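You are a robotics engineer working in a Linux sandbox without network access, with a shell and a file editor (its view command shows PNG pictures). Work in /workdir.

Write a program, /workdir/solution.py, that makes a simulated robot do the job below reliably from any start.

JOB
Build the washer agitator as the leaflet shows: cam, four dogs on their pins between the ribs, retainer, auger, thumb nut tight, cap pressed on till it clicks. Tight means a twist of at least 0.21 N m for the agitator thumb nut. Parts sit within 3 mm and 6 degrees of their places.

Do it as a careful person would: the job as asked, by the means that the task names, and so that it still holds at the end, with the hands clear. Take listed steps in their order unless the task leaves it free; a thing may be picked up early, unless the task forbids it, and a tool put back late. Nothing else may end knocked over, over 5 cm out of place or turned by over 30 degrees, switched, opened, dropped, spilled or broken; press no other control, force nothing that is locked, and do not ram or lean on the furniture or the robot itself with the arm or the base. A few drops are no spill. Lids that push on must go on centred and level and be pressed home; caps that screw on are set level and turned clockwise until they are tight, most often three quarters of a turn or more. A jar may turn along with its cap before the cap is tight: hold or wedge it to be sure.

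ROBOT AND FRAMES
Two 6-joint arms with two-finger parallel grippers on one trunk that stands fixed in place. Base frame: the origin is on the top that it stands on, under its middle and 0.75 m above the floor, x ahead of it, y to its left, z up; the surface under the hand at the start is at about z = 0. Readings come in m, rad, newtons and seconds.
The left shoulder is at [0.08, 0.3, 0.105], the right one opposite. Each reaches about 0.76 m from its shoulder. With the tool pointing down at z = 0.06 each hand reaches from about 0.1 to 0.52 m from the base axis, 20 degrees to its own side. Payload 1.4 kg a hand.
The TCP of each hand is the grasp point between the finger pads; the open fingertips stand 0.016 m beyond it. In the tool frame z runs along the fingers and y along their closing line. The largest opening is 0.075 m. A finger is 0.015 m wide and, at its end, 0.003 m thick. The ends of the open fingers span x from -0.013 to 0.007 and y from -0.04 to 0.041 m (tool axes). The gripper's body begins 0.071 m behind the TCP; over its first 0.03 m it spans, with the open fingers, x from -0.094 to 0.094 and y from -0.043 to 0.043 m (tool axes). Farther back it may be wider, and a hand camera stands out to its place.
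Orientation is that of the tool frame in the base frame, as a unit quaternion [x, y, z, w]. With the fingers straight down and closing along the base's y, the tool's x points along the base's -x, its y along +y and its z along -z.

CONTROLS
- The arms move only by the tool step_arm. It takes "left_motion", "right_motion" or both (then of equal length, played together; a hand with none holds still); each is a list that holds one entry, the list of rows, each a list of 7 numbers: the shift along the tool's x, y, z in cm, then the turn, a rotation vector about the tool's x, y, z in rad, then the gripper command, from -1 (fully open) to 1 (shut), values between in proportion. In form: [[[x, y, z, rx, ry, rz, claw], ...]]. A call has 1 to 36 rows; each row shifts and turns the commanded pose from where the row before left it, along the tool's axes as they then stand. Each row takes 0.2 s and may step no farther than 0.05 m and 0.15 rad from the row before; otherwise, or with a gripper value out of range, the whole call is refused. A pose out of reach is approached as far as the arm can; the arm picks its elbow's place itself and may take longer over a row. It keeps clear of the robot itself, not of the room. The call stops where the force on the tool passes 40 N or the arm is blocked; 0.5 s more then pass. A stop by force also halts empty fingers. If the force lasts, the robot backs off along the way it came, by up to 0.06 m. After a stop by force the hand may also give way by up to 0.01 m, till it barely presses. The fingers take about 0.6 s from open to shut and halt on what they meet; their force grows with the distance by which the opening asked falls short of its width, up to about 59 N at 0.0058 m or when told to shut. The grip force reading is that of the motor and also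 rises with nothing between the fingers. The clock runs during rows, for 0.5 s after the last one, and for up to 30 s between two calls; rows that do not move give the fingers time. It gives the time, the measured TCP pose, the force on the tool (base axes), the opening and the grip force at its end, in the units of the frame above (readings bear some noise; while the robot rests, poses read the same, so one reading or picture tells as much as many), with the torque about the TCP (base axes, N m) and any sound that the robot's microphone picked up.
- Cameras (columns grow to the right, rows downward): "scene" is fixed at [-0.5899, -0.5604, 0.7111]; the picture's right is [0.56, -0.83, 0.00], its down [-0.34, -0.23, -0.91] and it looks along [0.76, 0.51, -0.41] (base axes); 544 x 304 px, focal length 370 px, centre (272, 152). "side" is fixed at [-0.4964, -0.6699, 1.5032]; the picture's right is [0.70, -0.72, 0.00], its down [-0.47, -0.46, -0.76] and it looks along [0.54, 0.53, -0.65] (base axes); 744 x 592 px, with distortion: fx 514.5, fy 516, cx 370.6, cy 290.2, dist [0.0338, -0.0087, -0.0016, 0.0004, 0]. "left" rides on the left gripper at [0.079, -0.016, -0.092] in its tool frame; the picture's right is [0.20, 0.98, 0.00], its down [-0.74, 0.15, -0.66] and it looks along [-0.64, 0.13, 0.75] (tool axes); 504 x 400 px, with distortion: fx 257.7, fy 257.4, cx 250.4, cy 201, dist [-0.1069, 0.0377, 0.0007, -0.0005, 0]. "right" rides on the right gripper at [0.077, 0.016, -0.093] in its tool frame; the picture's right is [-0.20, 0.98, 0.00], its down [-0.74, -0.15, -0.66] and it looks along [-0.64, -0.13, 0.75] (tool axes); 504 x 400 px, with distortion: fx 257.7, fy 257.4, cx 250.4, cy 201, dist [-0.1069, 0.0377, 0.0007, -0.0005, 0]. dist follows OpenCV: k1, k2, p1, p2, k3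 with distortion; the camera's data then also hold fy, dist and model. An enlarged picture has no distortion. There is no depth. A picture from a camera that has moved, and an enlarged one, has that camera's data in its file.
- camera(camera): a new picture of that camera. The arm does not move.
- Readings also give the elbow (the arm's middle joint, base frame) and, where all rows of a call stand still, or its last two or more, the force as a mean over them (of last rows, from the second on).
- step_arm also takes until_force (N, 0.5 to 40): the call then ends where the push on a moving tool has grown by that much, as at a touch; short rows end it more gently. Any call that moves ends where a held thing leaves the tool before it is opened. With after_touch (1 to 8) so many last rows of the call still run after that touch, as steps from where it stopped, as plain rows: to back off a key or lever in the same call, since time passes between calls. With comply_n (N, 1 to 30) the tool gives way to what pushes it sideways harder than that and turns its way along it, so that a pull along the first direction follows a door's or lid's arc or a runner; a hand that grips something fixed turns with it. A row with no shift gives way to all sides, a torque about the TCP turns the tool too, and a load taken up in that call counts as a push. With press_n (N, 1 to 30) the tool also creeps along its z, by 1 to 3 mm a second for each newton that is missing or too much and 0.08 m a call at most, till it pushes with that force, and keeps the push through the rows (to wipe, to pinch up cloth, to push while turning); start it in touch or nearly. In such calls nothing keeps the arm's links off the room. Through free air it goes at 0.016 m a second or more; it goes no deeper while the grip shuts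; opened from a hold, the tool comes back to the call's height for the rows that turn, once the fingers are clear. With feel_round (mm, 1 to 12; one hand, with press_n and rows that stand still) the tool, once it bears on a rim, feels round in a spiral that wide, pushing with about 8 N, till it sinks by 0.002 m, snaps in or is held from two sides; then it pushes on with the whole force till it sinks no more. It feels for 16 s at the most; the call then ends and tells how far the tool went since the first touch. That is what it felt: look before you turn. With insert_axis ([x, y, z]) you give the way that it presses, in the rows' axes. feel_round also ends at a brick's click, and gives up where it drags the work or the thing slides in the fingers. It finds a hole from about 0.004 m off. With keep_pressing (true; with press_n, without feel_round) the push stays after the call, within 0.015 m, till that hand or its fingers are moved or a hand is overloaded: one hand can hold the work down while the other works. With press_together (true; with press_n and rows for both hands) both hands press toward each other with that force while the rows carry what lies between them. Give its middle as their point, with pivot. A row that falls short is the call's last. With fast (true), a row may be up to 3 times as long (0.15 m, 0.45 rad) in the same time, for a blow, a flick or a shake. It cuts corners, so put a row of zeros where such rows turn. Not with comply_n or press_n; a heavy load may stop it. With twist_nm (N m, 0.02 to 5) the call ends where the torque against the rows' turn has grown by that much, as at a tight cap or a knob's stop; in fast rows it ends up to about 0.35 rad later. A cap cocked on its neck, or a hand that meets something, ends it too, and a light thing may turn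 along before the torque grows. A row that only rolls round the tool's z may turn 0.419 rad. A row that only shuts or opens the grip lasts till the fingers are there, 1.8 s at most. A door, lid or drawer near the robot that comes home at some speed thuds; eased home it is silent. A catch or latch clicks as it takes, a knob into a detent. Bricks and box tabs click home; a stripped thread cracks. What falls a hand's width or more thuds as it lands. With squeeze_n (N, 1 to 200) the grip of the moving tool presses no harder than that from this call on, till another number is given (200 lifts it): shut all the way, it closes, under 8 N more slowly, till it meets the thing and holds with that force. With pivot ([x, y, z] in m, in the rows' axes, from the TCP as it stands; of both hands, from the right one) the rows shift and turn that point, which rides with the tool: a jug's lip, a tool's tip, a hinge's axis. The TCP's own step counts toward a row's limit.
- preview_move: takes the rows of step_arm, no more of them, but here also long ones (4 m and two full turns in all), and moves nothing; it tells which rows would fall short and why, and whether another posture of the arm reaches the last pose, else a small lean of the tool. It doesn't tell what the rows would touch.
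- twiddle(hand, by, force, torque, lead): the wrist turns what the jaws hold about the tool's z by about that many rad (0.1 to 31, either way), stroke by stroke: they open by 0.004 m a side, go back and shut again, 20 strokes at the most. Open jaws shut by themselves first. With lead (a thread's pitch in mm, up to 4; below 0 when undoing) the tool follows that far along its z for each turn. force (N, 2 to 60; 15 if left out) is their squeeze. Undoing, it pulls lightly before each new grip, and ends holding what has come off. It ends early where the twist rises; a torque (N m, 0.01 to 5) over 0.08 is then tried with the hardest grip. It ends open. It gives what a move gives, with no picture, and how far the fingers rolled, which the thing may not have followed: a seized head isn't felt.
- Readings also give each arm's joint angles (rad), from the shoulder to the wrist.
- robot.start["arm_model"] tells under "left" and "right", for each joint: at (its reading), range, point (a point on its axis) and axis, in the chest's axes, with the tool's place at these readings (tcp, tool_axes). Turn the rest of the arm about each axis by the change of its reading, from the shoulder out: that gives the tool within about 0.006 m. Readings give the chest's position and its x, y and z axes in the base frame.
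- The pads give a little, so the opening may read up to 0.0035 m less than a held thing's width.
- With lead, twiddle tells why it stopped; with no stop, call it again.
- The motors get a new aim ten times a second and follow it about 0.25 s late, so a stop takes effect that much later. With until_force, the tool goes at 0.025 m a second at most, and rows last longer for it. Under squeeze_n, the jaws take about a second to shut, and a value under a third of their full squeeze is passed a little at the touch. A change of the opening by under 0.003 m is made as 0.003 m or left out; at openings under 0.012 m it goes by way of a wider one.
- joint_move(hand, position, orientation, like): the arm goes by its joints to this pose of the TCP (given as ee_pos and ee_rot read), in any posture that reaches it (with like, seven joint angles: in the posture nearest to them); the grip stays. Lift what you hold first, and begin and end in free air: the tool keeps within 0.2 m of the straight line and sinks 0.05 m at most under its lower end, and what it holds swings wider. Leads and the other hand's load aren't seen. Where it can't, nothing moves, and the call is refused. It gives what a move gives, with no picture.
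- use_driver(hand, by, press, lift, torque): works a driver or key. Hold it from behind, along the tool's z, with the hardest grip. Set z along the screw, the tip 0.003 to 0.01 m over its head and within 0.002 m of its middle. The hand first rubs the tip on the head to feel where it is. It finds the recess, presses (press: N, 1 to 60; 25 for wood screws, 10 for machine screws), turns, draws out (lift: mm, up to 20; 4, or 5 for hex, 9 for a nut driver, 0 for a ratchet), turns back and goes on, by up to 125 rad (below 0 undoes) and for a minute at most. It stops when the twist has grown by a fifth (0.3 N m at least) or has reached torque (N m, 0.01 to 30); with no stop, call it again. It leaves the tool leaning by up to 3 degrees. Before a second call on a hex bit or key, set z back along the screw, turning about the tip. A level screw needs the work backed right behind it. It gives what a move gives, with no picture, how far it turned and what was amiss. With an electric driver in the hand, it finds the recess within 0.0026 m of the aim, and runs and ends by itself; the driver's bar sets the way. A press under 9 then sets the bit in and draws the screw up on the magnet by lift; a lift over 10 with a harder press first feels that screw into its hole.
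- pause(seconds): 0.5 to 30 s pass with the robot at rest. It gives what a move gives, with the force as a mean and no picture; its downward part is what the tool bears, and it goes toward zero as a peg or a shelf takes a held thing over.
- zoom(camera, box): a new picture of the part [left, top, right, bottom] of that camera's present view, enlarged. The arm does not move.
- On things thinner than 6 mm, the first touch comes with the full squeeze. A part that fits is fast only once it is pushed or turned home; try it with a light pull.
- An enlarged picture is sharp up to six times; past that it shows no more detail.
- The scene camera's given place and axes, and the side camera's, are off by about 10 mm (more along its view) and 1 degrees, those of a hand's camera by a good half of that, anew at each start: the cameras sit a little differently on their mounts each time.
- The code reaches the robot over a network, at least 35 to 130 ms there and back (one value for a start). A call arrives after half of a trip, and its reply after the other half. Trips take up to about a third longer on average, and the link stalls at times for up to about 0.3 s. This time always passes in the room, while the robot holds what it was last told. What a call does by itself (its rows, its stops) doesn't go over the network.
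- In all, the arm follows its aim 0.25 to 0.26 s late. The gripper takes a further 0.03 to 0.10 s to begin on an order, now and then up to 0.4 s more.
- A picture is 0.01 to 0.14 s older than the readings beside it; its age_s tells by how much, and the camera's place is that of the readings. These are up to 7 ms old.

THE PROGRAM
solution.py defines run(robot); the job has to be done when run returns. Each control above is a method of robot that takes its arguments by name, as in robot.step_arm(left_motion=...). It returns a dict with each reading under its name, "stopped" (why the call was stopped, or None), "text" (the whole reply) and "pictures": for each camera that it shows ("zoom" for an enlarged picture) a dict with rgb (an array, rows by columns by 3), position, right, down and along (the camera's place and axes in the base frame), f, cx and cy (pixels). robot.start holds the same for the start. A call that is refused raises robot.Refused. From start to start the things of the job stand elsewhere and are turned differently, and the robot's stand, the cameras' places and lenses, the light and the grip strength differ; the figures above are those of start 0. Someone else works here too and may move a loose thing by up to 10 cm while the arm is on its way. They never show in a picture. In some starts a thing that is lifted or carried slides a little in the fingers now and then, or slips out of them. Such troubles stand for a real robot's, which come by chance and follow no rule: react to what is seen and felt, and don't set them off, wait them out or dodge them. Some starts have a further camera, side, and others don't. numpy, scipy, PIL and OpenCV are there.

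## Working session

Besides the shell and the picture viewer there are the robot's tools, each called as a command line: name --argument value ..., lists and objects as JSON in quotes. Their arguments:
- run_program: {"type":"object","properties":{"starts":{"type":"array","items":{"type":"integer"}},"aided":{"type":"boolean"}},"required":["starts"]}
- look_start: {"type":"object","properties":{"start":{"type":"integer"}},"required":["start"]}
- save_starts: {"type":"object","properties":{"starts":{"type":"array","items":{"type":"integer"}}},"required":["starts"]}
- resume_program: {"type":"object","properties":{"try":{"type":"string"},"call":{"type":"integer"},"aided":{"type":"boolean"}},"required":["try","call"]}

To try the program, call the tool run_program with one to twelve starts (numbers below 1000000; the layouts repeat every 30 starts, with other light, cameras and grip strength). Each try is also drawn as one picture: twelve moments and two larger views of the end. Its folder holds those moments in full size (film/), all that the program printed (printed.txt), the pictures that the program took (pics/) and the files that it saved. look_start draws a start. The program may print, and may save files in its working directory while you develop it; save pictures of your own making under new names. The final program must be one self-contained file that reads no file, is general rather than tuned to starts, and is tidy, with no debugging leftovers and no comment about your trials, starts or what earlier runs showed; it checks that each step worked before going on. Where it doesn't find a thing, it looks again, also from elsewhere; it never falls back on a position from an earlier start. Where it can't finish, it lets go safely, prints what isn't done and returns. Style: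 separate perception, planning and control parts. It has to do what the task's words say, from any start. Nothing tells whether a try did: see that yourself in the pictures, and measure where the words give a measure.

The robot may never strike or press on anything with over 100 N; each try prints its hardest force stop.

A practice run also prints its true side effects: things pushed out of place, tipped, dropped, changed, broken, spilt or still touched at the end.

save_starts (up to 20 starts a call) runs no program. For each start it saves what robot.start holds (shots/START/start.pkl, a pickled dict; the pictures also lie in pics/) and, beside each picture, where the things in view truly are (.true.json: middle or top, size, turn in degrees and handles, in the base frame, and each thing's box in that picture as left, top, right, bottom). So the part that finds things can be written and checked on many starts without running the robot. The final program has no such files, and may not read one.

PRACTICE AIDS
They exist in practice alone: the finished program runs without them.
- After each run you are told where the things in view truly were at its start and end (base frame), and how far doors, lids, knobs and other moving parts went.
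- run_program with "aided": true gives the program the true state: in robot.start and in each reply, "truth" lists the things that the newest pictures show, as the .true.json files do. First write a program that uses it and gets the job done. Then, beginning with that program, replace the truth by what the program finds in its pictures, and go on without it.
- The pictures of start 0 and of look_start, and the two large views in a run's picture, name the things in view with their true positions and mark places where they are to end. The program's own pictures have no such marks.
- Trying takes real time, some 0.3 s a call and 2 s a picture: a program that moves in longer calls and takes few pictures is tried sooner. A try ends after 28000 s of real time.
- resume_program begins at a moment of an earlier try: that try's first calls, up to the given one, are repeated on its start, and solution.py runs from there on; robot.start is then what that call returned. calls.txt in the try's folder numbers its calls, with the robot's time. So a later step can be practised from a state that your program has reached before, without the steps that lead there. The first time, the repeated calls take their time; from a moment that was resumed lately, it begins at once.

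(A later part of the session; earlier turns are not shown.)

```bash
cd /workdir; cat src/30_vision.py src/40_model.py
```

```text
# ======================================================================================
# Perception: fitting shapes to pictures
# ======================================================================================

Fit = namedtuple("Fit", "pose score support information")  # the share of its edges that show; how much they explain
GOOD_FIT = 0.45
PLACES = grid(np.arange(0.03, 0.56, 0.036), np.arange(-0.72, 0.73, 0.036), (0,))  # on the table, to be searched

ATTITUDES = np.array([frame(turn=tilt * DEG * axis) for tilt in (0, 16, 34, 62, 90, 118, 155, 180)
                      for axis in ring(1, 0, max(1, round(20 * np.sin(tilt * DEG))))])


class View:
    """An undistorted picture, its camera's pose, and covers: (shape, pose) of what may hide things."""

    def __init__(self, picture, camera, covers=()):
        self.camera, self.covers = camera, list(covers)
        self.focal = picture["f"]
        self.centre = np.array([picture["cx"], picture["cy"]]) - 0.5
        self.rgb = np.asarray(picture["rgb"], np.float32) / 255
        if "dist" in picture:
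            given, wanted = (np.array([[self.focal, 0, self.centre[0]], [0, fy, self.centre[1]], [0, 0, 1]])
                             for fy in (picture["fy"], self.focal))
            self.rgb = cv2.undistort(self.rgb, given, np.array(picture["dist"], float), None, wanted)
        self.lab = cv2.cvtColor(self.rgb, cv2.COLOR_RGB2Lab)
        self.size = np.array(self.rgb.shape[1::-1])

    def seen_from(self, origin):
        """The same view, with all poses given in another frame."""
        view = copy.copy(self)
        view.camera = inverse(origin) @ self.camera
        view.covers = [(shape, inverse(origin) @ pose) for shape, pose in self.covers]
        return view

    def behind(self, things):
        """The same view, in which these things hide what lies behind them."""
        view = copy.copy(self)
        view.covers = self.covers + [(thing.kind.shape, thing.pose) for thing in things]
        return view

    def reduced(self, scale):
        """The same view in a smaller picture."""
        rgb = cv2.resize(self.rgb, None, fx=scale, fy=scale, interpolation=cv2.INTER_AREA)
        cx, cy = (self.centre + 0.5) * scale
        return View({"rgb": 255 * rgb, "f": self.focal * scale, "cx": cx, "cy": cy}, self.camera, self.covers)

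    def local(self, points):
        return (points - self.camera[:3, 3]) @ self.camera[:3, :3]

    def pixels(self, points):
        local = self.local(points)
        return self.focal * local[..., :2] / np.maximum(local[..., 2:], MM) + self.centre

    def pixel_size(self, point):
        return max(self.local(point)[2], 0.02) / self.focal

    def read(self, image, pixels):
        return cv2.remap(image, pixels.astype(np.float32), None, cv2.INTER_LINEAR)

    def shows(self, points, own=()):
        pixels = self.pixels(points)
        shown = np.all((pixels > 4) & (pixels < self.size - 5), 1)
        for shape, pose in [*own, *self.covers]:
            back = inverse(pose)
            for piece in shape:
                shown[shown] = ~piece.hides(apply(back, points[shown]), apply(back, self.camera[:3, 3]))
        return shown

    def overlooks(self, places, marks):
        """For each place: whether all marks round it show, from near and steeply enough to tell a thing there."""
        rays = self.camera[:3, 3] - places
        good = (unit(rays)[:, 2] > 0.55) & (norm(rays) < 0.48)
        good[good] = self.shows((places[good, None] + marks).reshape(-1, 3)).reshape(-1, len(marks)).all(1)
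        return good

    def outline(self, shape, pose, gap=4):
        """The shape's visible edge points, gap pixels apart, and their directions, in its own frame."""
        eye = apply(inverse(pose), self.camera[:3, 3])
        edges = [piece.edges(eye, gap * self.pixel_size(pose[:3, 3])) for piece in shape]
        points, along = (np.vstack(part) for part in zip(*edges))
        shown = self.shows(apply(pose, points), [(shape, pose)])
        return points[shown], along[shown]

    def normals(self, pose, points, along):
        ahead = self.pixels(apply(pose, points + 0.1 * MM * along)) - self.pixels(apply(pose, points))
        return unit(ahead)[:, ::-1] * (1, -1)

    @cached_property
    def edge_field(self):
        """Edge strength (up to 1) times the cosine and sine of twice the edge's angle."""
        smooth = cv2.GaussianBlur(self.lab, (0, 0), 1.2)
        gx, gy = cv2.Sobel(smooth, -1, 1, 0) / 8, cv2.Sobel(smooth, -1, 0, 1) / 8
        xx, yy, xy = (gx * gx).sum(2), (gy * gy).sum(2), (gx * gy).sum(2)
        return cv2.GaussianBlur(np.dstack([xx - yy, 2 * xy]) / (xx + yy + 1.5)[..., None], (0, 0), 0.8)

    @cached_property
    def colours(self):
        """Hue, saturation and value, with the table as white."""
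        palest = self.rgb.min(2)
        low, high = np.percentile(palest, (80, 92))
        white = self.rgb[(palest >= low) & (palest <= high)].mean(0)
        return cv2.cvtColor(self.rgb / white, cv2.COLOR_RGB2HSV)

    def share_of_colour(self, colour, points):
        """For each row of points, the share that shows this colour."""
        low, high = np.array(colour, np.float32).T
        return self.read(cv2.inRange(self.colours, low, high), self.pixels(points)).mean(1) / 255

    def nearest_edges(self, pixels, normals, tolerance):
        """For each pixel: how far along its normal the likeliest edge lies, and that edge's strength."""
        reach = int(np.ceil(2.5 * tolerance + 1))
        line = pixels[:, None] + np.arange(-reach - 3, reach + 4)[:, None] * normals[:, None]
        line = np.clip(line, 2, self.size - 3)
        aside = 1.5 * normals[:, None, ::-1] * (1, -1)
        profile = sum(self.read(self.lab, line + k * aside) for k in (-1, 0, 1)) / 3
        slope = norm(gaussian_filter1d(profile, max(0.8, tolerance / 6), axis=1, order=1))
        before, here, after = slope[:, 2:-4], slope[:, 3:-3], slope[:, 4:-2]
        peak = (here > before) & (here >= after)
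        distance = np.arange(-reach, reach + 1) + peak * (before - after) / np.minimum(
            2 * (before - 2 * here + after), -1e-6)
        strength = peak * here ** 2 / (here ** 2 + 1.5 ** 2)
        best = np.arange(len(pixels)), (strength * np.exp(-0.5 * (distance / tolerance) ** 2)).argmax(1)
        return distance[best], strength[best]


def shape_size(shape):
    return norm(shape[0].edges(UP, 5 * MM)[0]).max()


def agreement(view, shape, pose, shifts):
    """How well the picture's edges follow the shape's, for each shift of its pose."""
    points, along = view.outline(shape, pose)
    if len(points) < 12:
        return np.zeros(len(shifts))
    nx, ny = view.normals(pose, points, along).T
    placed, expected = apply(pose, points), np.c_[nx * nx - ny * ny, 2 * nx * ny]

    def scores(shifts, count):
        some = slice(None, None, 1 + len(points) // count)
        fields = (view.read(view.edge_field, view.pixels(placed[some] + batch[:, None]))
                  for batch in np.array_split(shifts, 1 + len(shifts) // 1000))
        return np.concatenate([np.tensordot(field, expected[some], 2) / field.shape[1] for field in fields])

    promising = np.argsort(-scores(shifts, 50))[:400]
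    result = np.zeros(len(shifts))
    result[promising] = scores(shifts[promising], 300)
    return result


def refine(view, shape, pose, spread, expected=None):
    """Draws a pose onto the picture's edges. spread is the doubt about the expected pose, per axis."""
    expected = pose if expected is None else expected
    prior = np.diag(np.asarray(spread, float) ** -2)
    wide = np.clip(min(spread[3:]) * shape_size(shape) / view.pixel_size(pose[:3, 3]), 4, 10)
    for tolerances in ((wide, 0.7 * wide, 0.5 * wide), (3, 2, 1.5), (1, 1)):
        points, along = view.outline(shape, pose)
        if len(points) < 15:
            return Fit(pose, 0.0, 0.0, np.zeros((6, 6)))
        for tolerance in tolerances:
            placed, normals = apply(pose, points), view.normals(pose, points, along)
            distance, strength = view.nearest_edges(view.pixels(placed), normals, tolerance)
            local = view.local(placed)
            rate = np.c_[normals, -(normals * local[:, :2]).sum(1) / local[:, 2]] * view.focal / local[:, 2:]
            rate = rate @ view.camera[:3, :3].T
            jacobian = np.c_[rate, np.cross(placed - pose[:3, 3], rate)]
            step = np.zeros(6)
            for _ in range(4):
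                weight = strength / (1 + (2 * (distance - jacobian @ step) / tolerance) ** 2) ** 2 / tolerance ** 2
                information = jacobian.T @ (weight[:, None] * jacobian) / 3
                step = np.linalg.solve(information + prior,
                                       jacobian.T @ (weight * distance) / 3 - prior @ offset(pose, expected))
            pose = nudge(pose, step)
    found = strength * (np.abs(distance - jacobian @ step) < 1.2)
    distinct = np.unique(view.pixels(placed) // 4, axis=0, return_index=True)[1]
    return Fit(pose, found.mean(), found.mean() * found[distinct].sum(), information)


def best_starts(view, shape, guesses, reach, depths):
    """Guessed poses, shifted by up to reach across the view at each of these depths; the best agreeing first."""
    place = guesses[0][:3, 3]
    step = 2.5 * view.pixel_size(place)
    steps = np.arange(-int(reach / step), int(reach / step) + 1) * step
    shifts = grid(steps, steps) @ view.camera[:3, :2].T + depths[:, None, None] * unit(place - view.camera[:3, 3])
    starts = []
    for pose in guesses:
        for layer, scores in zip(shifts, agreement(view, shape, pose, np.vstack(shifts)).reshape(len(depths), -1)):
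            starts.append((scores.max(), frame(layer[scores.argmax()]) @ pose))
    return [pose for _, pose in sorted(starts, key=lambda start: -start[0])]


def track(view, shape, expected, spread, reach, turns=((0, 0, 0),)):
    """Fits a shape that lies within reach of the expected place, in one of these turns or near it."""
    depths = np.arange(-int(reach / 0.005) - 1, int(reach / 0.005) + 2) * 0.005
    starts = best_starts(view, shape, [nudge(expected, np.r_[0, 0, 0, turn]) for turn in turns], reach, depths)
    return max((refine(view, shape, pose, spread, expected) for pose in starts[:4]), key=lambda fit: fit.score)


def fit_anyhow(view, kind, place):
    """Fits a thing that may lean or lie on its side, its middle being near the line of sight to a place."""
    middle, radius = extent(kind)
    turns = ATTITUDES[ATTITUDES[:, 2, 2] > np.cos(kind.upset * DEG) - 0.01]
    shape = kind.shape if kind is DOG else kind.shape[:1]
    if kind is DOG:
        turns = np.array([turn for turn in np.vstack(turns[:, None] @ ANY_TURN[::2]) if abs(turn[2, 0]) < 0.5])
    coarse = view.reduced(min(1, 28 * view.pixel_size(place) / radius))
    depths = np.arange(-0.24, 0.07, 0.06) * norm(place - view.camera[:3, 3])
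    starts = best_starts(coarse, shape, frame(place) @ turns @ frame(-middle), 0.6 * radius, depths)
    doubt, finalists = np.r_[[20 * MM] * 3, [15 * DEG] * 3], []
    for fit in sorted((refine(coarse, shape, pose, doubt) for pose in starts[:100]), key=lambda fit: -fit.support):
        marks = apply(fit.pose, [middle + radius * UP, middle - radius * UP])
        if len(finalists) < 8 and all(norm(marks - other).max() > 0.2 * radius for other, _ in finalists):
            finalists.append((marks, fit.pose))
    bodies = [refine(view, shape, pose, doubt / 3).pose for _, pose in finalists]
    return max((refine(view, kind.shape, best_yaw(view, kind, pose), doubt / 3) for pose in bodies),
               key=lambda fit: fit.support)


def best_yaw(view, kind, pose):
    """The pose spun about its axis to where the kind's details show."""
    if not kind.period:
        return pose
    poses = [pose @ spin(angle * DEG) for angle in np.linspace(0, kind.period, 18 + kind.period // 20, False)]
    shifts = grid((-1, 0, 1), (-1, 0, 1), (0,)) * view.pixel_size(pose[:3, 3])
    return max(poses, key=lambda spun: agreement(view, kind.shape, spun, shifts).max())


def detect(view, kind, floors, spread):
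    """All upright things of a kind that stand on one of these heights, the best fit first."""
    radius, height = np.array(kind.patch) * MM
    spacing = 1.5 * MM if radius < 10 * MM else 2 * MM
    tile = grid(*[np.arange(-18 * MM, 18 * MM, spacing)] * 2, floors)
    patch = ring(radius, height, 8)
    candidates = []
    for corner in PLACES[np.any([view.overlooks(PLACES, [mark]) for mark in ring(18 * MM, height, 4)], 0)]:
        shifts = tile[view.share_of_colour(kind.colour, (corner + tile)[:, None] + patch) > 0.6]
        if len(shifts):
            scores = agreement(view, kind.shape[:1], frame(corner), shifts)
            candidates.append((scores.max(), frame(corner + shifts[scores.argmax()])))
    fits = []
    for score, pose in sorted(candidates, key=lambda candidate: -candidate[0])[:2 + 2 * kind.count]:
        if score > 0.25 and all(apart(pose, fit.pose) > 22 * MM for fit in fits):
            body = refine(view, kind.shape[:1], pose, spread)
            fit = refine(view, kind.shape, best_yaw(view, kind, body.pose), spread)
            if fit.score > GOOD_FIT and view.shows(apply(fit.pose, patch)).mean() > 0.7:
                fits.append(fit)
    return sorted(fits, key=lambda fit: -fit.score)[:kind.count]


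def camera_mount(pictures, nominal):
    """The camera's pose on the tool, from the outline of the open fingers in its pictures."""
    fingers = [Wire(corners) for corners in both_fingers(FINGER_OUTLINE, FULL_OPENING)]
    fits = [track(View(picture, nominal), fingers, np.eye(4), [6 * MM] * 3 + [0.5 * DEG] * 3, 21 * MM)
            for picture in pictures]
    steps = [offset(fit.pose, np.eye(4)) for fit in fits if fit.score > 0.8 * max(other.score for other in fits)]
    return inverse(nudge(np.eye(4), np.median(steps, 0))) @ nominal


# ======================================================================================
# Perception: where the hand truly is
# ======================================================================================

JOINTS = [0, 1, 3, 4, 5, 6]  # the readings that belong to real joints
ELBOW_FOLD = 2.19  # folded farther, the hand meets the upper arm


class ArmModel:
    """An arm's kinematics, as its readings have them and as its camera shows them to be."""
    DOUBT = np.r_[0.01, 0.015, 0.025, 0.045, 0.045, 0.045, [1.5 * MM] * 3, [0.008] * 3, 3 * MM]

    def __init__(self, start, hand):
        given = start["arm_model"][hand]
        chest = np.array(start["chest position"])
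        self.home, self.limits = np.array(given["at"])[JOINTS], np.array(given["range"])[JOINTS]
        self.limits[2, 1] = ELBOW_FOLD
        self.points, self.axes = np.array(given["point"])[JOINTS] + chest, unit(np.array(given["axis"])[JOINTS])
        self.home_tool = frame(given["tcp"] + chest, Rotation.from_matrix(np.transpose(given["tool_axes"])).as_rotvec())
        self.errors = np.zeros(13)  # the joints' zero errors, the tool's shift and turn on the wrist, and a height
        self.sightings = []

    def chain(self, joints):
        """For rows of joint angles: the tool's poses, and each joint's point and axis."""
        moved = np.tile(np.eye(4), (len(joints), 1, 1))
        points, axes = [], []
        for point, axis, angles in zip(self.points, self.axes, (joints - self.home).T):
            points.append(moved[:, :3, :3] @ point + moved[:, :3, 3])
            axes.append(moved[:, :3, :3] @ axis)
            link = np.tile(np.eye(4), (len(joints), 1, 1))
            link[:, :3, :3] = Rotation.from_rotvec(angles[:, None] * axis).as_matrix()
            link[:, :3, 3] = point - link[:, :3, :3] @ point
            moved = moved @ link
        return moved @ self.home_tool, np.stack(points, 1), np.stack(axes, 1)

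    def read_poses(self, joints):
        return self.chain(joints)[0]

    def anchor(self, errors):
        """The shift of the whole arm that leaves the tool's place at the start as it is read."""
        return frame(offset(self.home_tool, self.read_poses(self.home[None] + errors[:6])[0])[:3] + errors[12] * UP)

    def true_poses(self, joints, errors=None):
        errors = self.errors if errors is None else errors
        return self.anchor(errors) @ self.read_poses(joints + errors[:6]) @ frame(errors[6:9], errors[9:12])

    def true_wrists(self, joints):
        """Where the two big joints behind the hand are."""
        return apply(self.anchor(self.errors), self.chain(joints + self.errors[:6])[1][:, 3:5])

    def corrected(self, joints, poses, errors=None):
        """The true poses that go with these joint and pose readings."""
        return self.true_poses(joints, errors) @ inverse(self.read_poses(joints)) @ poses

    def azimuth(self, points):
        return np.arctan2(*(points[..., :2] - self.points[0, :2]).T[::-1])

    def solve(self, poses):
        """Joint readings that truly give these poses, and how far they stay from their limits (< 0: no way)."""
        goals = inverse(self.anchor(self.errors)) @ poses @ inverse(frame(self.errors[6:9], self.errors[9:12]))
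        joints = np.tile((0, 0.3, 1.5, 1.3, np.pi / 2, 0), (len(goals), 1))
        joints[:, 0] = self.azimuth(goals[:, :3, 3])
        joints[:, 5] = (joints[:, 0] - np.arctan2(goals[:, 1, 0], goals[:, 0, 0])) % (2 * np.pi) - np.pi
        for _ in range(14):
            reached, points, axes = self.chain(joints)
            miss = offset(goals, reached) * (1, 1, 1, 0.2, 0.2, 0.2)
            rates = np.concatenate([np.cross(axes, reached[:, None, :3, 3] - points), 0.2 * axes], 2)
            step = np.linalg.solve(rates @ rates.transpose(0, 2, 1) + 1e-5 * np.eye(6), rates @ miss[..., None])[..., 0]
            joints += step / np.maximum(1, 2 * np.abs(step).max(1, keepdims=True))
        joints -= self.errors[:6]
        room = np.minimum(joints - self.limits[:, 0], self.limits[:, 1] - joints).min(1)
        return joints, np.where(norm(miss) < 0.2 * MM, room, -1)

    def learn(self, joints, pose, seen, information, landmark):
        """Adds a sighting of an upright landmark, given in the tool's frame, and estimates the errors anew."""
        doubt = inverse(information + np.eye(6)) + np.diag([0.5 * MM] * 3 + [0.004] * 3) ** 2
        self.sightings.append((joints, pose, seen, np.linalg.cholesky(inverse(doubt)).T, landmark))
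        joints, poses, seen, weights, landmarks = zip(*self.sightings)
        joints, poses, seen, weights = map(np.array, (joints, poses, seen, weights))
        distinct = list(dict.fromkeys(landmarks))
        which = [distinct.index(landmark) for landmark in landmarks]

        def places(unknowns):
            return np.array([nudge(landmark.pose, np.r_[x, y, 0, 0, 0, yaw])
                             for landmark, (x, y, yaw) in zip(distinct, unknowns[13:].reshape(-1, 3))])

        def misfit(unknowns):
            expected = inverse(self.corrected(joints, poses, unknowns[:13])) @ places(unknowns)[which]
            return np.r_[(weights @ offset(expected, seen)[..., None]).ravel(), unknowns[:13] / self.DOUBT]

        best = least_squares(misfit, np.r_[self.errors, np.zeros(3 * len(distinct))], loss="soft_l1", f_scale=2,
                             x_scale=0.01).x
        self.errors = best[:13]
        for landmark, place in zip(distinct, places(best)):
            landmark.pose = place
```

```bash
cd /workdir; cat src/50_planning.py src/60_control.py
```

```text
# ======================================================================================
# Planning
# ======================================================================================

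FAR_EDGE = 0.43  # the hands avoid the back of the table, where the leaflet and other tall things stand
MAST = (0, 0, 0.06, 0, 1)  # a cylinder: x, y, radius, bottom, top
WRIST_RADIUS = 0.065
JOINT_ROOM = 0.03
JOINT_SWEEP = (1, 1, 1, 0.6, 0.6, 0.4)  # how far each joint moves the hand, in proportion
HOVER = 35 * MM
GAPE = 15 * MM  # how much wider than a part the fingers open to take it,
RELEASE = 8 * MM  # and to let it go


def symmetries(kind):
    return ANY_TURN[::max(1, kind.period // 15)]


def cylinders(things):
    rows = [MAST]
    for thing in things:
        for x, y, radius, bottom, top in np.array(thing.kind.bulk) * MM:
            low, high = apply(thing.pose, [(x, y, bottom), (x, y, top)])
            lean = radius * np.sin(tilt_of(thing.pose))
            rows.append((*(low + high)[:2] / 2, radius + norm((high - low)[:2]) / 2,
                         min(low[2], high[2]) - lean, max(low[2], high[2]) + lean))
    return np.array(rows)


def skin(kind):
    """Points over a part's surface."""
    rings = []
    for x, y, radius, bottom, top in np.array(kind.bulk) * MM:
        rings += [ring(r, bottom, 6 + int(r / 0.0015)) + (x, y, 0) for r in np.arange(radius, 0, -0.012)]
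        rings.append(ring(radius, top, 6 + int(radius / 0.0015)) + (x, y, 0))
    return np.vstack(rings)


def hand_points(opening, lens):
    """Points over the fingers, the palm, the wrist and the camera, in the tool's frame."""
    heights, backs, thicknesses = np.array(FINGER_SECTIONS[::-1]).T
    finger = [(x, y, z) for z in np.linspace(16, -57, 9) for y in (0, np.interp(z, heights, thicknesses))
              for x in np.linspace(np.interp(z, heights, backs), 6, 2 + int((16 - z) / 9))]
    palm = grid(np.linspace(*PALM[0], 9), np.linspace(*PALM[1], 8), PALM[2][1:])
    wrist = [ring(34, z, 10) - (44, 0, 0) for z in (-90, -130, -170, -210)]
    camera = lens / MM + (9, 0, -9) + np.vstack([22 * unit(grid(*[(-1, 0, 1)] * 3)), [(-35, 0, -8), (-60, 0, -10)]])
    return np.vstack([*both_fingers(finger, opening), palm, *wrist, camera]) * MM


def clearance(poses, points, obstacles):
    """For each pose, the least distance from the points that it carries to the obstacles."""
    placed = apply(poses, points).astype(np.float32)
    least = np.full(len(poses), 0.1)
    low, high = placed.min((0, 1)) - 0.03, placed.max((0, 1)) + 0.03
    for x, y, radius, bottom, top in obstacles:
        if low[0] - radius < x < high[0] + radius and low[1] - radius < y < high[1] + radius and top > low[2]:
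            beside = np.hypot(placed[..., 0] - x, placed[..., 1] - y) - radius
            least = np.minimum(least, np.maximum(beside, np.abs(placed[..., 2] - (top + bottom) / 2)
                                                 - (top - bottom) / 2).min(1))
    return least


def joint_line(start, end):
    return np.linspace(start, end, 2 + int(np.abs((end - start) * JOINT_SWEEP).max() / 0.03))


def shortest_way(stops, is_free, budget=400):
    """Joint angles from the first stop to the second by way of others; lines are checked only when needed."""
    lengths = norm((stops[:, None] - stops) * JOINT_SWEEP) + 0.05
    ways, queue = {0: stops[:1]}, []

    def leave(stop, cost):
        for other in range(len(stops)):
            so_far = cost + lengths[stop, other]
            heapq.heappush(queue, (so_far + 1.5 * lengths[other, 1], so_far, stop, other))

    leave(0, 0)
    while queue and budget and 1 not in ways:
        _, cost, last, stop = heapq.heappop(queue)
        if stop not in ways:
            budget -= 1
            line = joint_line(stops[last], stops[stop])
            if is_free(line):
                ways[stop] = np.vstack([ways[last], line[1:]])
                leave(stop, cost)
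    return ways.get(1)


class Planner:
    """Chooses poses and ways for one arm."""

    def __init__(self, model, mount):
        self.model, self.mount = model, mount
        self.random = np.random.default_rng(0)

    def body(self, opening, load=None):
        points = hand_points(opening, self.mount[:3, 3])
        return points if load is None else np.vstack([points, apply(load.pose, skin(load.kind))])

    def overreach(self, joints, placed):
        """How far the wrist, or the points placed by these joint angles, come beyond the far edge."""
        wrists = self.model.true_wrists(joints)
        return np.maximum(placed[..., 0].max(1), wrists[..., 0].max(1) + WRIST_RADIUS) - FAR_EDGE

    def merit(self, poses, body, obstacles, lift=0.0, least=2 * MM, overreach=0.2):
        """How good it is to have the hand at each pose and up to lift over it; -inf where it cannot be."""
        joints, room = self.model.solve(poses)
        if lift:
            room = np.minimum(room, self.model.solve(raised(poses, lift))[1])
        merit = np.full(len(poses), -np.inf)
        ok = room > JOINT_ROOM
        if ok.any():
            clear = clearance(poses[ok], body, obstacles)
            if lift:
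                clear = np.minimum(clear, clearance(raised(poses[ok], lift / 2), body, obstacles))
            placed = apply(poses[ok], body)
            bulky = placed[:, body[:, 2] < -0.05, 2].min(1) > 0.025
            beyond = np.maximum(self.overreach(joints[ok], placed), 0)
            merit[ok] = np.where((clear > least) & bulky & (beyond <= overreach),
                                 np.minimum(room[ok] / 0.15, 1) + np.minimum(clear / 0.01, 1) - beyond / 0.02
                                 - 0.1 * np.abs(joints[ok, 5]), -np.inf)
        return merit

    def viewpoints(self, point, distances, body, obstacles):
        """Poses from which the camera sees a point clear of the fingers, the best first."""
        sight = self.mount[:3, :3] @ unit(np.array([0, -0.27, 1]))
        azimuth = self.model.azimuth(point)
        poses = np.array([hand_frame(point, azimuth + heading * DEG, pitch * DEG) @ frame(-self.mount[:3, 3] - far * sight)
                          for heading, pitch, far in grid(range(-120, 121, 20), range(-10, 41, 10), distances)])
        return self.in_free_air(poses, body, obstacles)

    def outlooks(self, body, obstacles):
        """Poses all round the shoulder from which to look the table over."""
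        foot = frame(self.model.points[0] * (1, 1, 0))
        places = np.array([foot @ spin(azimuth * DEG) @ frame((radius, 0, height), (0, -lean * DEG, 0))
                           for azimuth, radius, height, lean
                           in grid(range(-80, 81, 20), (0.16, 0.22, 0.28, 0.34), (0.15, 0.2), (0, 15, 30))])
        turns = np.array([hand_frame((0, 0, 0), *angles * DEG) for angles in grid(range(-105, 106, 35), (-20, 0, 20))])
        return self.in_free_air(np.vstack(places[:, None] @ turns), body, obstacles)

    def in_free_air(self, poses, body, obstacles):
        """Those poses that keep well clear of everything, the best first."""
        merit = self.merit(poses, body, obstacles, least=20 * MM, overreach=0) - 0.5 * norm(poses[:, :2, 2])
        merit[poses[:, 2, 3] < 0.06] = -np.inf
        return poses[np.argsort(-merit)[:np.isfinite(merit).sum()]]

    def transfer(self, thing, options, goals, lift, obstacles):
        """Of some grasps, the one that best suits both taking a thing and having it at one of the goals (and lift over it).

        Gives the merit, the grasp, and the spin of the thing's own frame that goes with it.
        """
        best = (-np.inf, None, None)
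        turns = symmetries(thing.kind)
        for grasp in options:
            here = self.merit(thing.pose @ turns @ grasp.tool, self.body(grasp.width + GAPE), obstacles, HOVER)
            if here.max() > -np.inf:
                there = self.merit(goals @ grasp.tool, self.body(grasp.width + RELEASE), obstacles, lift).max()
                merit = here.max() + there - norm(grasp.tool[:2, 2])
                best = max(best, (merit, grasp, turns[here.argmax()]), key=lambda option: option[0])
        return best

    def route(self, start, goal, body, obstacles):
        """Joint angles along a short, free way to a pose."""
        (end,), (room,) = self.model.solve(goal[None])
        if room < 0:
            raise Setback("a pose is out of reach")

        def clear(joints):
            poses = self.model.true_poses(joints)
            placed = apply(poses, body)
            return np.c_[np.minimum(clearance(poses, body, obstacles), placed[..., 2].min(1) - 0.011),
                         15 * MM - self.overreach(joints, placed)]

        def free(joints):
            """The margins, to things and to the far edge, narrow toward an end that is itself close to them."""
            margins = (slack + norm(joints[:, None] - (start, end))[..., None] * (0.02, 0.04)).min(1)
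            return np.all(clear(joints) > np.minimum(15 * MM, margins), 1)

        slack = clear(np.array([start, end])) - 2 * MM
        if free(joint_line(start, end)).all():
            return joint_line(start, end)
        for scatter in (0.15, 0.3, 0.45):
            stops = start + np.clip(self.random.uniform(-0.2, 1.2, (250, 1)), 0, 1) * (end - start)
            stops += self.random.normal((0, -0.5, 0, 0, 0, 0), (1, 1, 1, 1, 0.5, 2), stops.shape) * scatter
            stops = np.clip(stops, *(self.model.limits + (0.05, -0.05)).T)
            way = shortest_way(np.vstack([start, end, stops[free(stops)]]),
                               lambda line: free(line[::4]).all() and free(line).all())
            if way is not None:
                return way
        raise Setback("no free way for the arm")


# ======================================================================================
# Control
# ======================================================================================

STRIDE = 2.5 * MM  # of a step toward a touch
SEATED = 2.5 * MM  # a part that comes to rest lower than this over its seat is in


class Link:
    """The robot, its latest readings and what it has heard."""

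    def __init__(self, robot):
        self.robot, self.readings = robot, robot.start
        self.sounds = ""

    def call(self, control, **arguments):
        try:
            reply = getattr(self.robot, control)(**arguments)
        except self.robot.Refused as refusal:
            raise Setback(f"{control} was refused: {refusal}") from refusal
        if "left_ee_pos" in reply:
            self.readings = reply
        self.sounds += f" {reply.get('heard') or ''}".rstrip()
        return reply


class Arm:
    """One arm with its hand and camera. Poses given to it and by it are true ones, not readings."""

    def __init__(self, link, hand):
        self.link, self.hand = link, hand
        self.model = ArmModel(link.robot.start, hand)
        self.aim = self.read_pose
        self.claw = -1.0
        self.load = None  # the Thing in the fingers, posed in the tool's frame
        self.lens = self.link.call("camera", camera=hand)["pictures"][hand]
        axes = Rotation.from_matrix(np.transpose([self.lens[axis] for axis in ("right", "down", "along")]))
        self.given_mount = inverse(self.read_pose) @ frame(self.lens["position"], axes.as_rotvec())
        self.mount = camera_mount([self.lens], self.given_mount)

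    def reading(self, name):
        return np.array(self.link.readings[f"{self.hand}_{name}"], float)

    @property
    def read_pose(self):
        return frame(self.reading("ee_pos"), Rotation.from_quat(self.reading("ee_rot")).as_rotvec())

    @property
    def joints(self):
        return self.reading("joint angles")[JOINTS]

    @property
    def opening(self):
        return float(self.reading("opening"))

    @property
    def tool(self):
        return self.model.corrected(self.joints[None], self.read_pose)[0]

    def preview(self):
        """What the hand's camera can see, as a view in the tool's frame whose picture is out of date."""
        return View(self.lens, self.mount, [(hand_cover(self.opening), np.eye(4))])

    def look(self, point=None, radius=None):
        """A view from the hand's camera: all of it, or enlarged round a point."""
        whole = self.preview().seen_from(inverse(self.tool))
        if point is None:
            return View(self.link.call("camera", camera=self.hand)["pictures"][self.hand], whole.camera, whole.covers)
        half = whole.size / 2 * np.clip(radius / whole.pixel_size(point) / (whole.size[1] / 2), 1 / 5, 1)
        middle = np.clip(whole.pixels(point), half, whole.size - half)
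        reply = self.link.call("zoom", camera=self.hand, box=np.r_[middle - half, middle + half].tolist())
        return View(reply["pictures"]["zoom"], whole.camera, whole.covers)

    def follow(self, aims, **options):
        """Leads the commanded pose through these readings, one row each; tells whether twist_nm stopped it."""
        stops = [self.aim]
        for aim in aims:
            start, step = stops[-1], offset(aim, stops[-1])
            count = 1 + int(max(norm(step[:3]) / 0.048, norm(step[3:]) / 0.145))
            stops += [nudge(start, step * (i + 1) / count) for i in range(count)]
        stops = np.array(stops)
        steps = offset(inverse(stops[:-1]) @ stops[1:], np.eye(4)) * (100, 100, 100, 1, 1, 1)
        rows = np.c_[steps, np.full(len(steps), self.claw)].tolist()
        for first in range(0, len(rows), 36):
            reply = self.link.call("step_arm", **{f"{self.hand}_motion": [rows[first:first + 36]]}, **options)
            self.aim = self.read_pose if reply["stopped"] else stops[min(first + 36, len(rows))]
            if reply["stopped"] and "twist_nm" in options and "torque" in reply["stopped"]:
                return True
            if reply["stopped"]:
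                raise Setback(f"the {self.hand} arm was stopped: {reply['stopped']}")
            lag = offset(self.aim, self.read_pose)
            if not options and (norm(lag[:3]) > 25 * MM or norm(lag[3:]) > 10 * DEG):
                raise Setback(f"the {self.hand} arm fell short of its aim")
        return False

    def relax(self):
        """Sets the commanded pose to the present one."""
        self.aim = self.read_pose
        self.link.call("joint_move", hand=self.hand, position=self.aim[:3, 3].tolist(),
                       orientation=Rotation.from_matrix(self.aim[:3, :3]).as_quat().tolist(),
                       like=self.reading("joint angles").tolist())

    def drive(self, path, speed, lead=np.zeros(6)):
        """Moves along rows of joint angles, easing in and out, the commanded pose being ahead by lead."""
        poses = self.model.read_poses(path)
        steps = offset(poses[1:], poses[:-1])
        rows = np.r_[0, np.cumsum(np.maximum(norm(steps[:, :3]) / (0.2 * speed), norm(steps[:, 3:]) / 0.11) + 1e-9)]
        ticks = np.linspace(0, 1, 2 + int(1.3 * rows[-1]))[1:]
        at = rows[-1] * (ticks - 0.25 * np.sin(2 * np.pi * ticks) / (2 * np.pi))
        aims = self.model.read_poses(np.transpose([np.interp(at, rows, joint) for joint in path.T]))
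        self.follow([nudge(aim, lead) for aim in aims])

    def glide(self, goal, speed=0.06):
        """Moves the tool in a straight line, making up for the present sag if it carries a load."""
        start = self.tool
        joints, room = self.model.solve(np.array([nudge(start, share * offset(goal, start))
                                                  for share in np.linspace(0, 1, 8)]))
        if room[1:].min() < -0.02:
            raise Setback("a pose is out of reach")
        self.drive(joints, speed, offset(self.aim, self.read_pose) * bool(self.load))

    def swing(self, centre, angle, sink=0.0, **options):
        """Turns the hand about the vertical through a point while it sinks, keeping up any push."""
        poses = [frame(centre - share * sink * UP, share * angle * UP) @ frame(-centre) @ self.tool
                 for share in np.linspace(0, 1, 2 + int(abs(angle) / (7.5 * DEG)))]
        aims = self.model.read_poses(self.model.solve(np.array(poses))[0])
        return self.follow([nudge(aim, offset(self.aim, aims[0])) for aim in aims[1:]], **options)

    def miss(self, goal, point):
        """The step from the tool's pose to the goal, the shift being that of a point in the tool's frame."""
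        return offset(goal @ frame(point), self.tool @ frame(point))

    def shift_aim(self, step, point=np.zeros(3)):
        self.follow([nudge(self.aim @ frame(point), step) @ frame(-point)])

    def settle(self, goal, point=np.zeros(3), within=0.7 * MM):
        """Works off what the soft joints leave of the way to a goal."""
        for _ in range(10):
            miss = self.miss(goal, point)
            if norm(miss[:3] * (1, 1, 0.6)) < within and norm(miss[3:]) < 1 * DEG:
                return
            miss[:3] *= min(1, 5 * MM / norm(miss[:3]))
            self.shift_aim(miss * (0.8, 0.8, 0.8, 0.5, 0.5, 0.5), point)

    def lower(self, goal, point, leeway=3 * MM):
        """Steps down toward a goal, steering by leeway at most, till the hand is held up; gives its height."""
        high, low = self.model.read_poses(self.model.solve(np.array([self.tool, raised(self.tool, -0.02)]))[0])
        stride = offset(low @ frame(point), high @ frame(point)) * STRIDE / 0.02
        heights, steered = [], np.zeros(6)
        while True:
            miss = self.miss(goal, point)
            heights.append(-miss[2])
            if heights[-1] < -6 * MM or len(heights) > 3 and heights[-4] - heights[-1] < STRIDE:
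                return heights[-1]
            steer = steered + miss * (0.5, 0.5, 0, 0, 0, 0)
            steer *= min(1, leeway / (norm(steer) + 1e-9))
            self.shift_aim(stride + steer - steered, point)
            steered = steer

    def wiggle(self, radius):
        """Circles round the commanded place, so that a part on the edge of its hole slides in."""
        self.follow([frame(shift) @ self.aim for shift in ring(radius, 0, 10)] * 2 + [self.aim])

    def insert(self, goal, point):
        """Lowers a part into a close fit, wiggling where it catches; gives its height over the goal."""
        height = self.lower(goal, point)
        for radius in (2.5 * MM, 4 * MM, 5.5 * MM):
            if height < SEATED:
                break
            self.wiggle(radius)
            if -self.miss(goal, point)[2] < height - 1.5 * MM:
                height = self.lower(goal, point, leeway=0)
        return height

    def twist(self):
        """The torque about the vertical, as a mean over a moment at rest."""
        self.follow([self.aim] * 3)
        return self.reading("torque")[2]

    def push_down(self, force):
        down = self.read_pose[:3, :3].T @ -UP
        self.follow([self.aim] * 15, press_n=force, insert_axis=down.tolist(), keep_pressing=True)

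    def open(self, opening):
        self.claw = float(np.clip(1 - 2 * opening / FULL_OPENING, -1, 1))
        self.follow([self.aim] * 2)

    def shut(self, squeeze):
        self.claw = 1.0
        self.follow([self.aim] * 3, squeeze_n=squeeze)
```

```bash
cd /workdir; cat src/70_skills.py
```

```text
# ======================================================================================
# Skills of one arm
# ======================================================================================

BOARD = 8 * MM  # the height of the parts boards' floors
ROUGH = np.r_[[15 * MM] * 3, [4 * DEG] * 2, 10 * DEG]  # doubts about poses: before the arm is calibrated,
STANDING = np.r_[5 * MM, 5 * MM, 3 * MM, 0.6 * DEG, 0.6 * DEG, 10 * DEG]  # of a thing that stands upright,
HELD = np.r_[3 * MM, 1 * MM, 3 * MM, 2 * DEG, 5 * DEG, 5 * DEG]  # and of one in the fingers, in the tool's axes
SQUEEZE = 25  # N
FIRM_SQUEEZE = 50
FIRST_HEADING = 20 * DEG  # of the hand that sets the nut on
SNUG = 0.15  # N m of twist that end a stroke
TIGHT = 0.3  # N m of twist beyond what the idle joints read
FINGERTIPS = 16 * MM * UP


def extent(kind):
    """The middle of a kind's shape and the radius of a ball round it."""
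    points = skin(kind)
    middle = (points.min(0) + points.max(0)) / 2
    return middle, norm(points - middle).max()


class Worker:
    """Looks for things, takes them, turns them and fits them together with one arm."""

    def __init__(self, arm, scene):
        self.arm, self.scene = arm, scene
        self.planner = Planner(arm.model, arm.mount)
        self.side = 1 if arm.hand == "left" else -1
        self.vacated = np.zeros(3)  # the last place on the table that a thing was taken from

    # ---- getting about

    def obstacles(self, *spared):
        anywhere = [(0, 0, 1, 0, skin(thing.kind)[:, 2].max() + BOARD / 2) for thing in self.scene.sought]
        return np.vstack([cylinders(self.scene.things(*spared)), *anywhere])

    def body(self):
        return self.planner.body(self.arm.opening, self.arm.load)

    def facing(self, point, heading=0.0):
        """A level frame at a point, turned by heading from the way that the arm reaches for it."""
        return frame(point, (self.arm.model.azimuth(point) + heading) * UP)

    def travel(self, goal):
        path = self.planner.route(self.arm.joints, goal, self.body(), self.obstacles())
        self.arm.drive(path, 0.12 if self.arm.load else 0.18)

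    def rise(self, least=HOVER):
        """Goes straight up by least, and on till the hand is clear of everything or can go no higher."""
        heights = np.arange(0, 0.16, 0.005)
        poses = np.array([raised(self.arm.tool, height) for height in heights])
        reached = max(1, np.sum(np.minimum.accumulate(self.arm.model.solve(poses)[1]) > -0.01))
        clear = (heights > least - MM) & (clearance(poses, self.body(), self.obstacles()) > 10 * MM)
        self.arm.glide(poses[np.r_[clear[:reached - 1], True].argmax()])

    def park(self):
        goal = hand_frame((0.27, 0.36 * self.side, 0.2), 0, 14 * DEG)
        if norm(self.arm.miss(goal, np.zeros(3))[:3]) > 15 * MM:
            self.travel(goal)

    def go_to_any(self, poses):
        """Goes to the first of a few poses to which there is a way; tells whether there was one."""
        for pose in poses[:4]:
            try:
                path = self.planner.route(self.arm.joints, pose, self.body(), self.obstacles())
            except Setback:
                continue
            self.arm.drive(path, 0.18)
            return True
        return False

    def go_to_see(self, point, distances):
        return self.go_to_any(self.planner.viewpoints(point, distances, self.body(), self.obstacles()))

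    # ---- looking

    def close_up(self, thing, border=8 * MM):
        middle, radius = extent(thing.kind)
        return self.arm.look(apply(thing.pose, middle), radius + border)

    def sight(self, thing, spread=STANDING, reach=8 * MM):
        """Measures a thing anew where it is thought to be; gives the fit, or None if it is not there."""
        view = self.close_up(thing, reach).behind(self.scene.things(thing) + ([self.held()] if self.arm.load else []))
        sway = 40 if thing.kind is CAM else 8 if thing.kind.period else 0
        turns = [angle * DEG * UP for angle in range(-sway, sway + 1, 8)]
        fit = track(view, thing.kind.shape, levelled(thing.pose), spread, reach, turns)
        if fit.score < GOOD_FIT:
            return None
        thing.move_to(fit.pose)
        return fit

    def confirm(self, thing, reach=8 * MM):
        """Measures a thing anew that has to be there."""
        if not self.sight(thing, reach=reach):
            if thing in self.scene.standing:
                self.scene.lose(thing)
            raise Setback(f"the {thing.kind.name} is not where it was")

    def is_new(self, thing):
        """Whether a thing stands apart from all known ones."""
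        middle = apply(thing.pose, extent(thing.kind)[0])
        return all(norm(middle[:2] - (x, y)) > radius + 4 * MM for x, y, radius, _, _ in cylinders(self.scene.things()))

    def search(self, wanted, spread=STANDING, floors=(0, BOARD)):
        """Looks the table over, each time from where most of the likely places show, till these things are found."""
        radius, height = np.max([thing.kind.patch for thing in wanted], 0) * MM
        marks = np.vstack([ring(0.8 * radius + 12 * MM, 0, 4), height * UP])
        poses, preview = self.planner.outlooks(self.body(), self.obstacles()), self.arm.preview()
        shown = np.array([preview.seen_from(inverse(pose)).overlooks(PLACES, marks) for pose in poses])
        joints, unseen = self.arm.model.solve(poses)[0], np.ones(len(PLACES))
        for _ in range(8):
            likely = sum((1 + (norm(PLACES[:, :2] - thing.pose[:2, 3]) / 0.1) ** 2) ** -2 for thing in wanted)
            effort = norm((joints - self.arm.joints) * JOINT_SWEEP)
            if not wanted or not self.go_to_any(poses[np.argsort(-(shown @ (likely * unseen)) / (6 + effort))]):
                return
            view = self.arm.look()
            for kind in sorted({thing.kind for thing in wanted}, key=KINDS.index):
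                self.pick_out(view, kind, [thing for thing in wanted if thing.kind is kind], spread, floors)
            wanted = [thing for thing in wanted if thing in self.scene.sought]
            unseen[view.overlooks(PLACES, marks)] *= 0.5
            unseen[view.behind(self.scene.things()).overlooks(PLACES, marks)] *= 0.2

    def pick_out(self, view, kind, wanted, spread, floors):
        """Finds what a view shows of some sought things of one kind."""
        for fit in detect(view.behind(self.scene.things()), kind, floors, spread):
            seen = Thing(kind, fit.pose)
            if wanted and self.is_new(seen) and self.sight(seen, spread):
                self.scene.find(wanted.pop(), seen.pose)

    def calibrate(self, kind, floor):
        """Learns the errors of the joints from views of one thing in very different postures."""
        arm, scene, postures = self.arm, self.scene, []
        thing, = [thing for thing in scene.sought + scene.standing if thing.kind is kind]
        landmark = Thing(kind, thing.pose)
        for _ in range(14):
            if thing in scene.sought:
                self.search([thing], ROUGH, floor + np.arange(-20, 21, 8) * MM)
                if thing in scene.sought:
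                    raise Setback(f"the {kind.name} was not found")
                landmark = Thing(kind, thing.pose)
            elif len(postures) == 7:
                return
            elif postures:
                middle, radius = extent(kind)
                poses = self.planner.viewpoints(apply(thing.pose, middle), 0.14 + radius + np.array((0, 0.04, 0.08)),
                                                self.body(), self.obstacles())
                joints = arm.model.solve(poses)[0]
                novelty = norm((joints[:, None] - np.array(postures)) * (2, 1, 1, 2, 2, 0.7)).min(1)
                self.travel(poses[novelty.argmax()])
            fit = self.sight(thing, ROUGH, 25 * MM if len(postures) < 3 else 12 * MM)
            if fit is None:
                scene.lose(thing)
                continue
            postures.append(arm.joints)
            axes = np.kron(np.eye(2), arm.tool[:3, :3])
            landmark.pose = frame((*fit.pose[:2, 3], floor), yaw_of(fit.pose) * UP)
            arm.model.learn(arm.joints, arm.read_pose, inverse(arm.tool) @ fit.pose, axes.T @ fit.information @ axes,
                            landmark)
            thing.move_to(landmark.pose)
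        raise Setback(f"the {arm.hand} arm could not be calibrated")

    # ---- taking and putting down

    def held(self):
        """The thing in the fingers, as it is posed in the room."""
        return Thing(self.arm.load.kind, self.arm.tool @ self.arm.load.pose)

    def sight_load(self):
        """Measures anew how the load sits in the fingers; tells whether it was seen there."""
        load = self.arm.load
        view = self.close_up(self.held()).behind(self.scene.things()).seen_from(self.arm.tool)
        for reach, sway in ((6, 8), (14, 32)):
            turns = [(0, angle * DEG, 0) for angle in range(-sway, sway + 1, 8)]
            fit = track(view, load.kind.shape, load.pose, HELD * reach / 6, reach * MM, turns)
            if fit.score > GOOD_FIT:
                load.pose = fit.pose
                return True
        return False

    def confirm_load(self):
        if not self.sight_load():
            raise Setback(f"the {self.arm.load.kind.name} is not in the fingers as it should be")

    def descend(self, goal):
        """Lowers the open fingers round a thing."""
        self.arm.glide(raised(goal, 15 * MM))
        self.arm.settle(raised(goal, 15 * MM), within=1.5 * MM)
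        self.arm.glide(goal)

    def close_on(self, goal, width, squeeze=SQUEEZE):
        """Settles at a pose and shuts the fingers on a thing of this width."""
        arm = self.arm
        arm.settle(goal, within=1 * MM)
        arm.shut(squeeze)
        if not width - 4 * MM < arm.opening < width + 2 * MM:
            raise Setback(f"the fingers stand {arm.opening / MM:.0f} mm apart, not {width / MM:.0f} mm")

    def ease(self, thing, options, goals, lift, spared=None):
        """How well a thing can be taken with one of these grasps and be had at one of the goals."""
        return self.planner.transfer(thing, options, goals, lift, self.obstacles(spared or thing))[0]

    def take(self, thing, options, goals, lift):
        """Picks a thing up in such a way that it can be had at one of the goals and lift over it."""
        arm = self.arm
        for _ in range(3):
            _, grasp, turn = self.planner.transfer(thing, options, goals, lift, self.obstacles(thing))
            if grasp is None:
                raise Setback(f"no grasp suits the {thing.kind.name}")
            planned = thing.pose = thing.pose @ turn
            arm.open(grasp.width + GAPE)
            self.travel(raised(planned @ grasp.tool, HOVER))
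            self.confirm(thing, reach=18 * MM)
            if apart(thing.pose, planned) < 13 * MM:
                break
        self.descend(levelled(thing.pose) @ grasp.tool)
        self.close_on(levelled(thing.pose) @ grasp.tool, grasp.width)
        self.scene.standing.remove(thing)
        if thing.pose[2, 3] < 2 * BOARD:
            self.vacated = thing.pose[:3, 3]
        arm.load = Thing(thing.kind, inverse(arm.tool) @ thing.pose)
        arm.load.pose[1, 3] = inverse(grasp.tool)[1, 3]
        self.rise()
        self.confirm_load()

    def goal_merits(self, goals, lift):
        tools = goals @ inverse(self.arm.load.pose)
        return self.planner.merit(tools, self.planner.body(self.arm.opening + RELEASE), self.obstacles(), lift, least=0)

    def best_goal(self, goals, lift):
        """The index of the pose for the load that suits the hand best."""
        merit = self.goal_merits(goals, lift)
        if merit.max() == -np.inf:
            raise Setback(f"the {self.arm.load.kind.name} cannot be brought to its place as it is held")
        return merit.argmax()

    def release(self):
        """Takes the load as standing where it is; gives it."""
        thing, self.arm.load = self.held(), None
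        self.scene.standing.append(thing)
        return thing

    def let_go(self):
        self.arm.relax()
        self.arm.open(self.arm.opening + RELEASE)
        self.rise()

    def put_down(self, goals):
        arm = self.arm
        goal = goals[self.best_goal(goals, HOVER)]
        self.travel(raised(goal, HOVER) @ inverse(arm.load.pose))
        self.sight_load()
        tool = goal @ inverse(arm.load.pose)
        arm.glide(raised(tool, 8 * MM))
        arm.settle(raised(tool, 8 * MM), arm.load.pose[:3, 3], 2 * MM)
        arm.lower(tool, arm.load.pose[:3, 3])
        thing = self.release()
        self.let_go()
        self.confirm(thing)
        return thing

    def recover(self):
        """Gets the hand into free air, keeping only what it had lifted."""
        arm = self.arm
        arm.relax()
        if arm.load:
            arm.shut(SQUEEZE)
            if arm.opening < 5 * MM:
                self.scene.lose(self.release())
        if not arm.load:
            arm.open(max(arm.opening + RELEASE, 30 * MM) if arm.claw == 1 else arm.opening)
        self.rise(HOVER if arm.tool[2, 3] < 0.05 else 0)

    # ---- assembling

    def thread_on(self, guide, seats, fitting):
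        """Lowers the load onto one of these seats, given in the guide's frame; gives that seat."""
        arm = self.arm
        seat = seats[self.best_goal(levelled(guide.pose) @ seats, fitting.clear)]

        def tool_at(height):
            return raised(levelled(guide.pose @ raised(seat, fitting.mouth)), height - fitting.mouth) @ inverse(arm.load.pose)

        def hover(height, within):
            if abs(arm.miss(tool_at(height), arm.load.pose[:3, 3])[2]) > 3 * MM:
                arm.glide(tool_at(height))
            arm.settle(tool_at(height), arm.load.pose[:3, 3], within)

        self.travel(tool_at(fitting.clear))
        self.confirm_load()
        self.best_goal(levelled(guide.pose) @ seat[None], fitting.clear)
        hover(fitting.clear, 1.5 * MM)
        for height in [*fitting.looks, *[fitting.looks[-1]] * 2]:
            hover(height, 1.5 * MM)
            if height != fitting.clear:
                self.confirm_load()
            self.confirm(guide, reach=12 * MM)
            if height == fitting.looks[-1]:
                hover(fitting.mouth + 3 * MM, 0.7 * MM)
                if arm.insert(tool_at(0), arm.load.pose[:3, 3]) < SEATED:
                    return seat
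                arm.relax()
        raise Setback(f"the {arm.load.kind.name} does not go down onto its seat")

    def check_seat(self, part, guide, seat):
        """Makes sure by sight, from a second place if need be, that a part lies in its seat."""
        if self.seen_seated(part, guide, seat):
            return
        middle, radius = extent(part.kind)
        if self.go_to_see(apply(part.pose, middle), radius + np.array((0.14, 0.17, 0.2))):
            if self.seen_seated(part, guide, seat):
                return
        self.confirm(part)
        raise Setback(f"the {part.kind.name} does not lie in its seat")

    def seen_seated(self, part, guide, seat):
        fit = self.sight(part)
        if fit is None or not self.sight(guide):
            return False
        miss = offset(fit.pose, levelled(guide.pose) @ seat)
        aside = norm(np.cross(miss[:3], unit(fit.pose[:3, 3] - (self.arm.tool @ self.arm.mount)[:3, 3])))
        return aside < 3.2 * MM and norm(miss[:3]) < 6 * MM and (part.kind is not DOG or abs(miss[5]) < 4.5 * DEG)

    def widest_arc(self, centre, options):
        """The grasp with which the hand can turn farthest about a point, and its headings at that arc's ends."""
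        def end(grasp, side):
            headings = side * np.arange(0, 81, 5) * DEG
            room = self.arm.model.solve(np.array([self.facing(centre, heading) @ grasp.tool for heading in headings]))[1]
            return headings[max(0, np.sum(np.minimum.accumulate(room) > 2 * JOINT_ROOM) - 1)]

        return max(((grasp, end(grasp, 1), end(grasp, -1)) for grasp in options), key=lambda arc: arc[1] - arc[2])

    def grip_to_turn(self, thing, grasp, heading, squeeze=SQUEEZE):
        """Grips a round thing on the shaft; the fingers may be round it already."""
        def tool_at(heading):
            return self.facing(thing.pose[:3, 3], heading) @ grasp.tool

        if norm(self.arm.miss(tool_at(heading), np.zeros(3))[:3]) > 15 * MM:
            self.arm.open(grasp.width + GAPE)
            self.travel(raised(tool_at(0), 25 * MM))
            self.confirm(thing)
            self.descend(tool_at(0))
            self.arm.swing(thing.pose[:3, 3], heading)
        self.confirm(thing)
        self.close_on(tool_at(heading), grasp.width, squeeze)

    def turn_cam(self, cam, angle):
        grasp, first, last = self.widest_arc(cam.pose[:3, 3], HUB_GRASPS)
        angle = np.clip(angle, last - first, first - last)
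        self.grip_to_turn(cam, grasp, (first + last - angle) / 2)
        self.arm.swing(cam.pose[:3, 3], angle)
        cam.move_to(cam.pose @ spin(angle))
        self.let_go()
        self.confirm(cam)

    def start_thread(self, auger, seats):
        """Sets the nut on the shaft and gives it a first turn, till a light pull shows that the thread has taken."""
        arm, load = self.arm, self.arm.load
        arm.shut(FIRM_SQUEEZE)
        for _ in range(4):
            self.thread_on(auger, seats, FITTINGS[NUT])
            nut = self.release()
            _, _, last = self.widest_arc(nut.pose[:3, 3], [Grasp(inverse(load.pose), arm.opening)])
            arm.swing(nut.pose[:3, 3], last - FIRST_HEADING, 3 * MM)
            arm.relax()
            height = arm.tool[2, 3]
            arm.shift_aim(np.r_[8 * MM * UP, 0, 0, 0])
            if arm.tool[2, 3] < height + 4.5 * MM:
                return nut
            self.scene.standing.remove(nut)
            arm.load = load
        raise Setback("the nut's thread does not take")

    def tighten(self, centre, idle):
        """Creeps on till the twist, less what the idle joints read, shows the nut to be tight."""
        twists = [0.0]
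        for _ in range(20):
            self.arm.swing(centre, -2 * DEG)
            twists.append(self.arm.twist() - idle)
            if np.mean(twists[-2:]) > TIGHT:
                return True
        return False

    def screw_home(self, nut):
        """Turns the nut clockwise, stroke by stroke, till it is tight."""
        arm, idle = self.arm, [0.1]
        grasp, first, last = self.widest_arc(nut.pose[:3, 3], NUT.grasps)
        for _ in range(50):
            self.grip_to_turn(nut, grasp, first, FIRM_SQUEEZE)
            centre, start = nut.pose[:3, 3], arm.tool
            snug = arm.swing(centre, last - first, 1.5 * MM, twist_nm=SNUG)
            if not snug:
                idle.append(arm.reading("torque")[2])
            elif self.tighten(centre, np.percentile(idle, 70)):
                self.let_go()
                return
            arm.open(grasp.width + RELEASE)
            arm.relax()
            arm.swing(centre, offset(start, arm.tool)[5] % (2 * np.pi))
        raise Setback("the nut does not get tight")

    def press_home(self, cap):
        """Pushes on the middle of the cap with the shut fingertips, harder and harder, till it clicks."""
        arm = self.arm

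        def tool_at(height):
            top = self.facing(cap.pose[:3, 3] + (skin(CAP)[:, 2].max() + height) * UP)
            return top @ hand_frame((0, 0, 0), 0, 12 * DEG) @ frame(-FINGERTIPS)

        arm.shut(SQUEEZE)
        self.travel(tool_at(12 * MM))
        self.confirm(cap)
        arm.settle(tool_at(6 * MM), FINGERTIPS, 1 * MM)
        arm.lower(tool_at(0), FINGERTIPS)
        for force in (10, 14, 18, 22, 26, 30, 30):
            arm.push_down(force)
            if self.has_clicked():
                break
        arm.relax()
        arm.glide(tool_at(15 * MM))
        if not self.has_clicked():
            raise Setback("the cap has not clicked")

    def has_clicked(self):
        return "snap" in self.arm.link.sounds or "click" in self.arm.link.sounds
```

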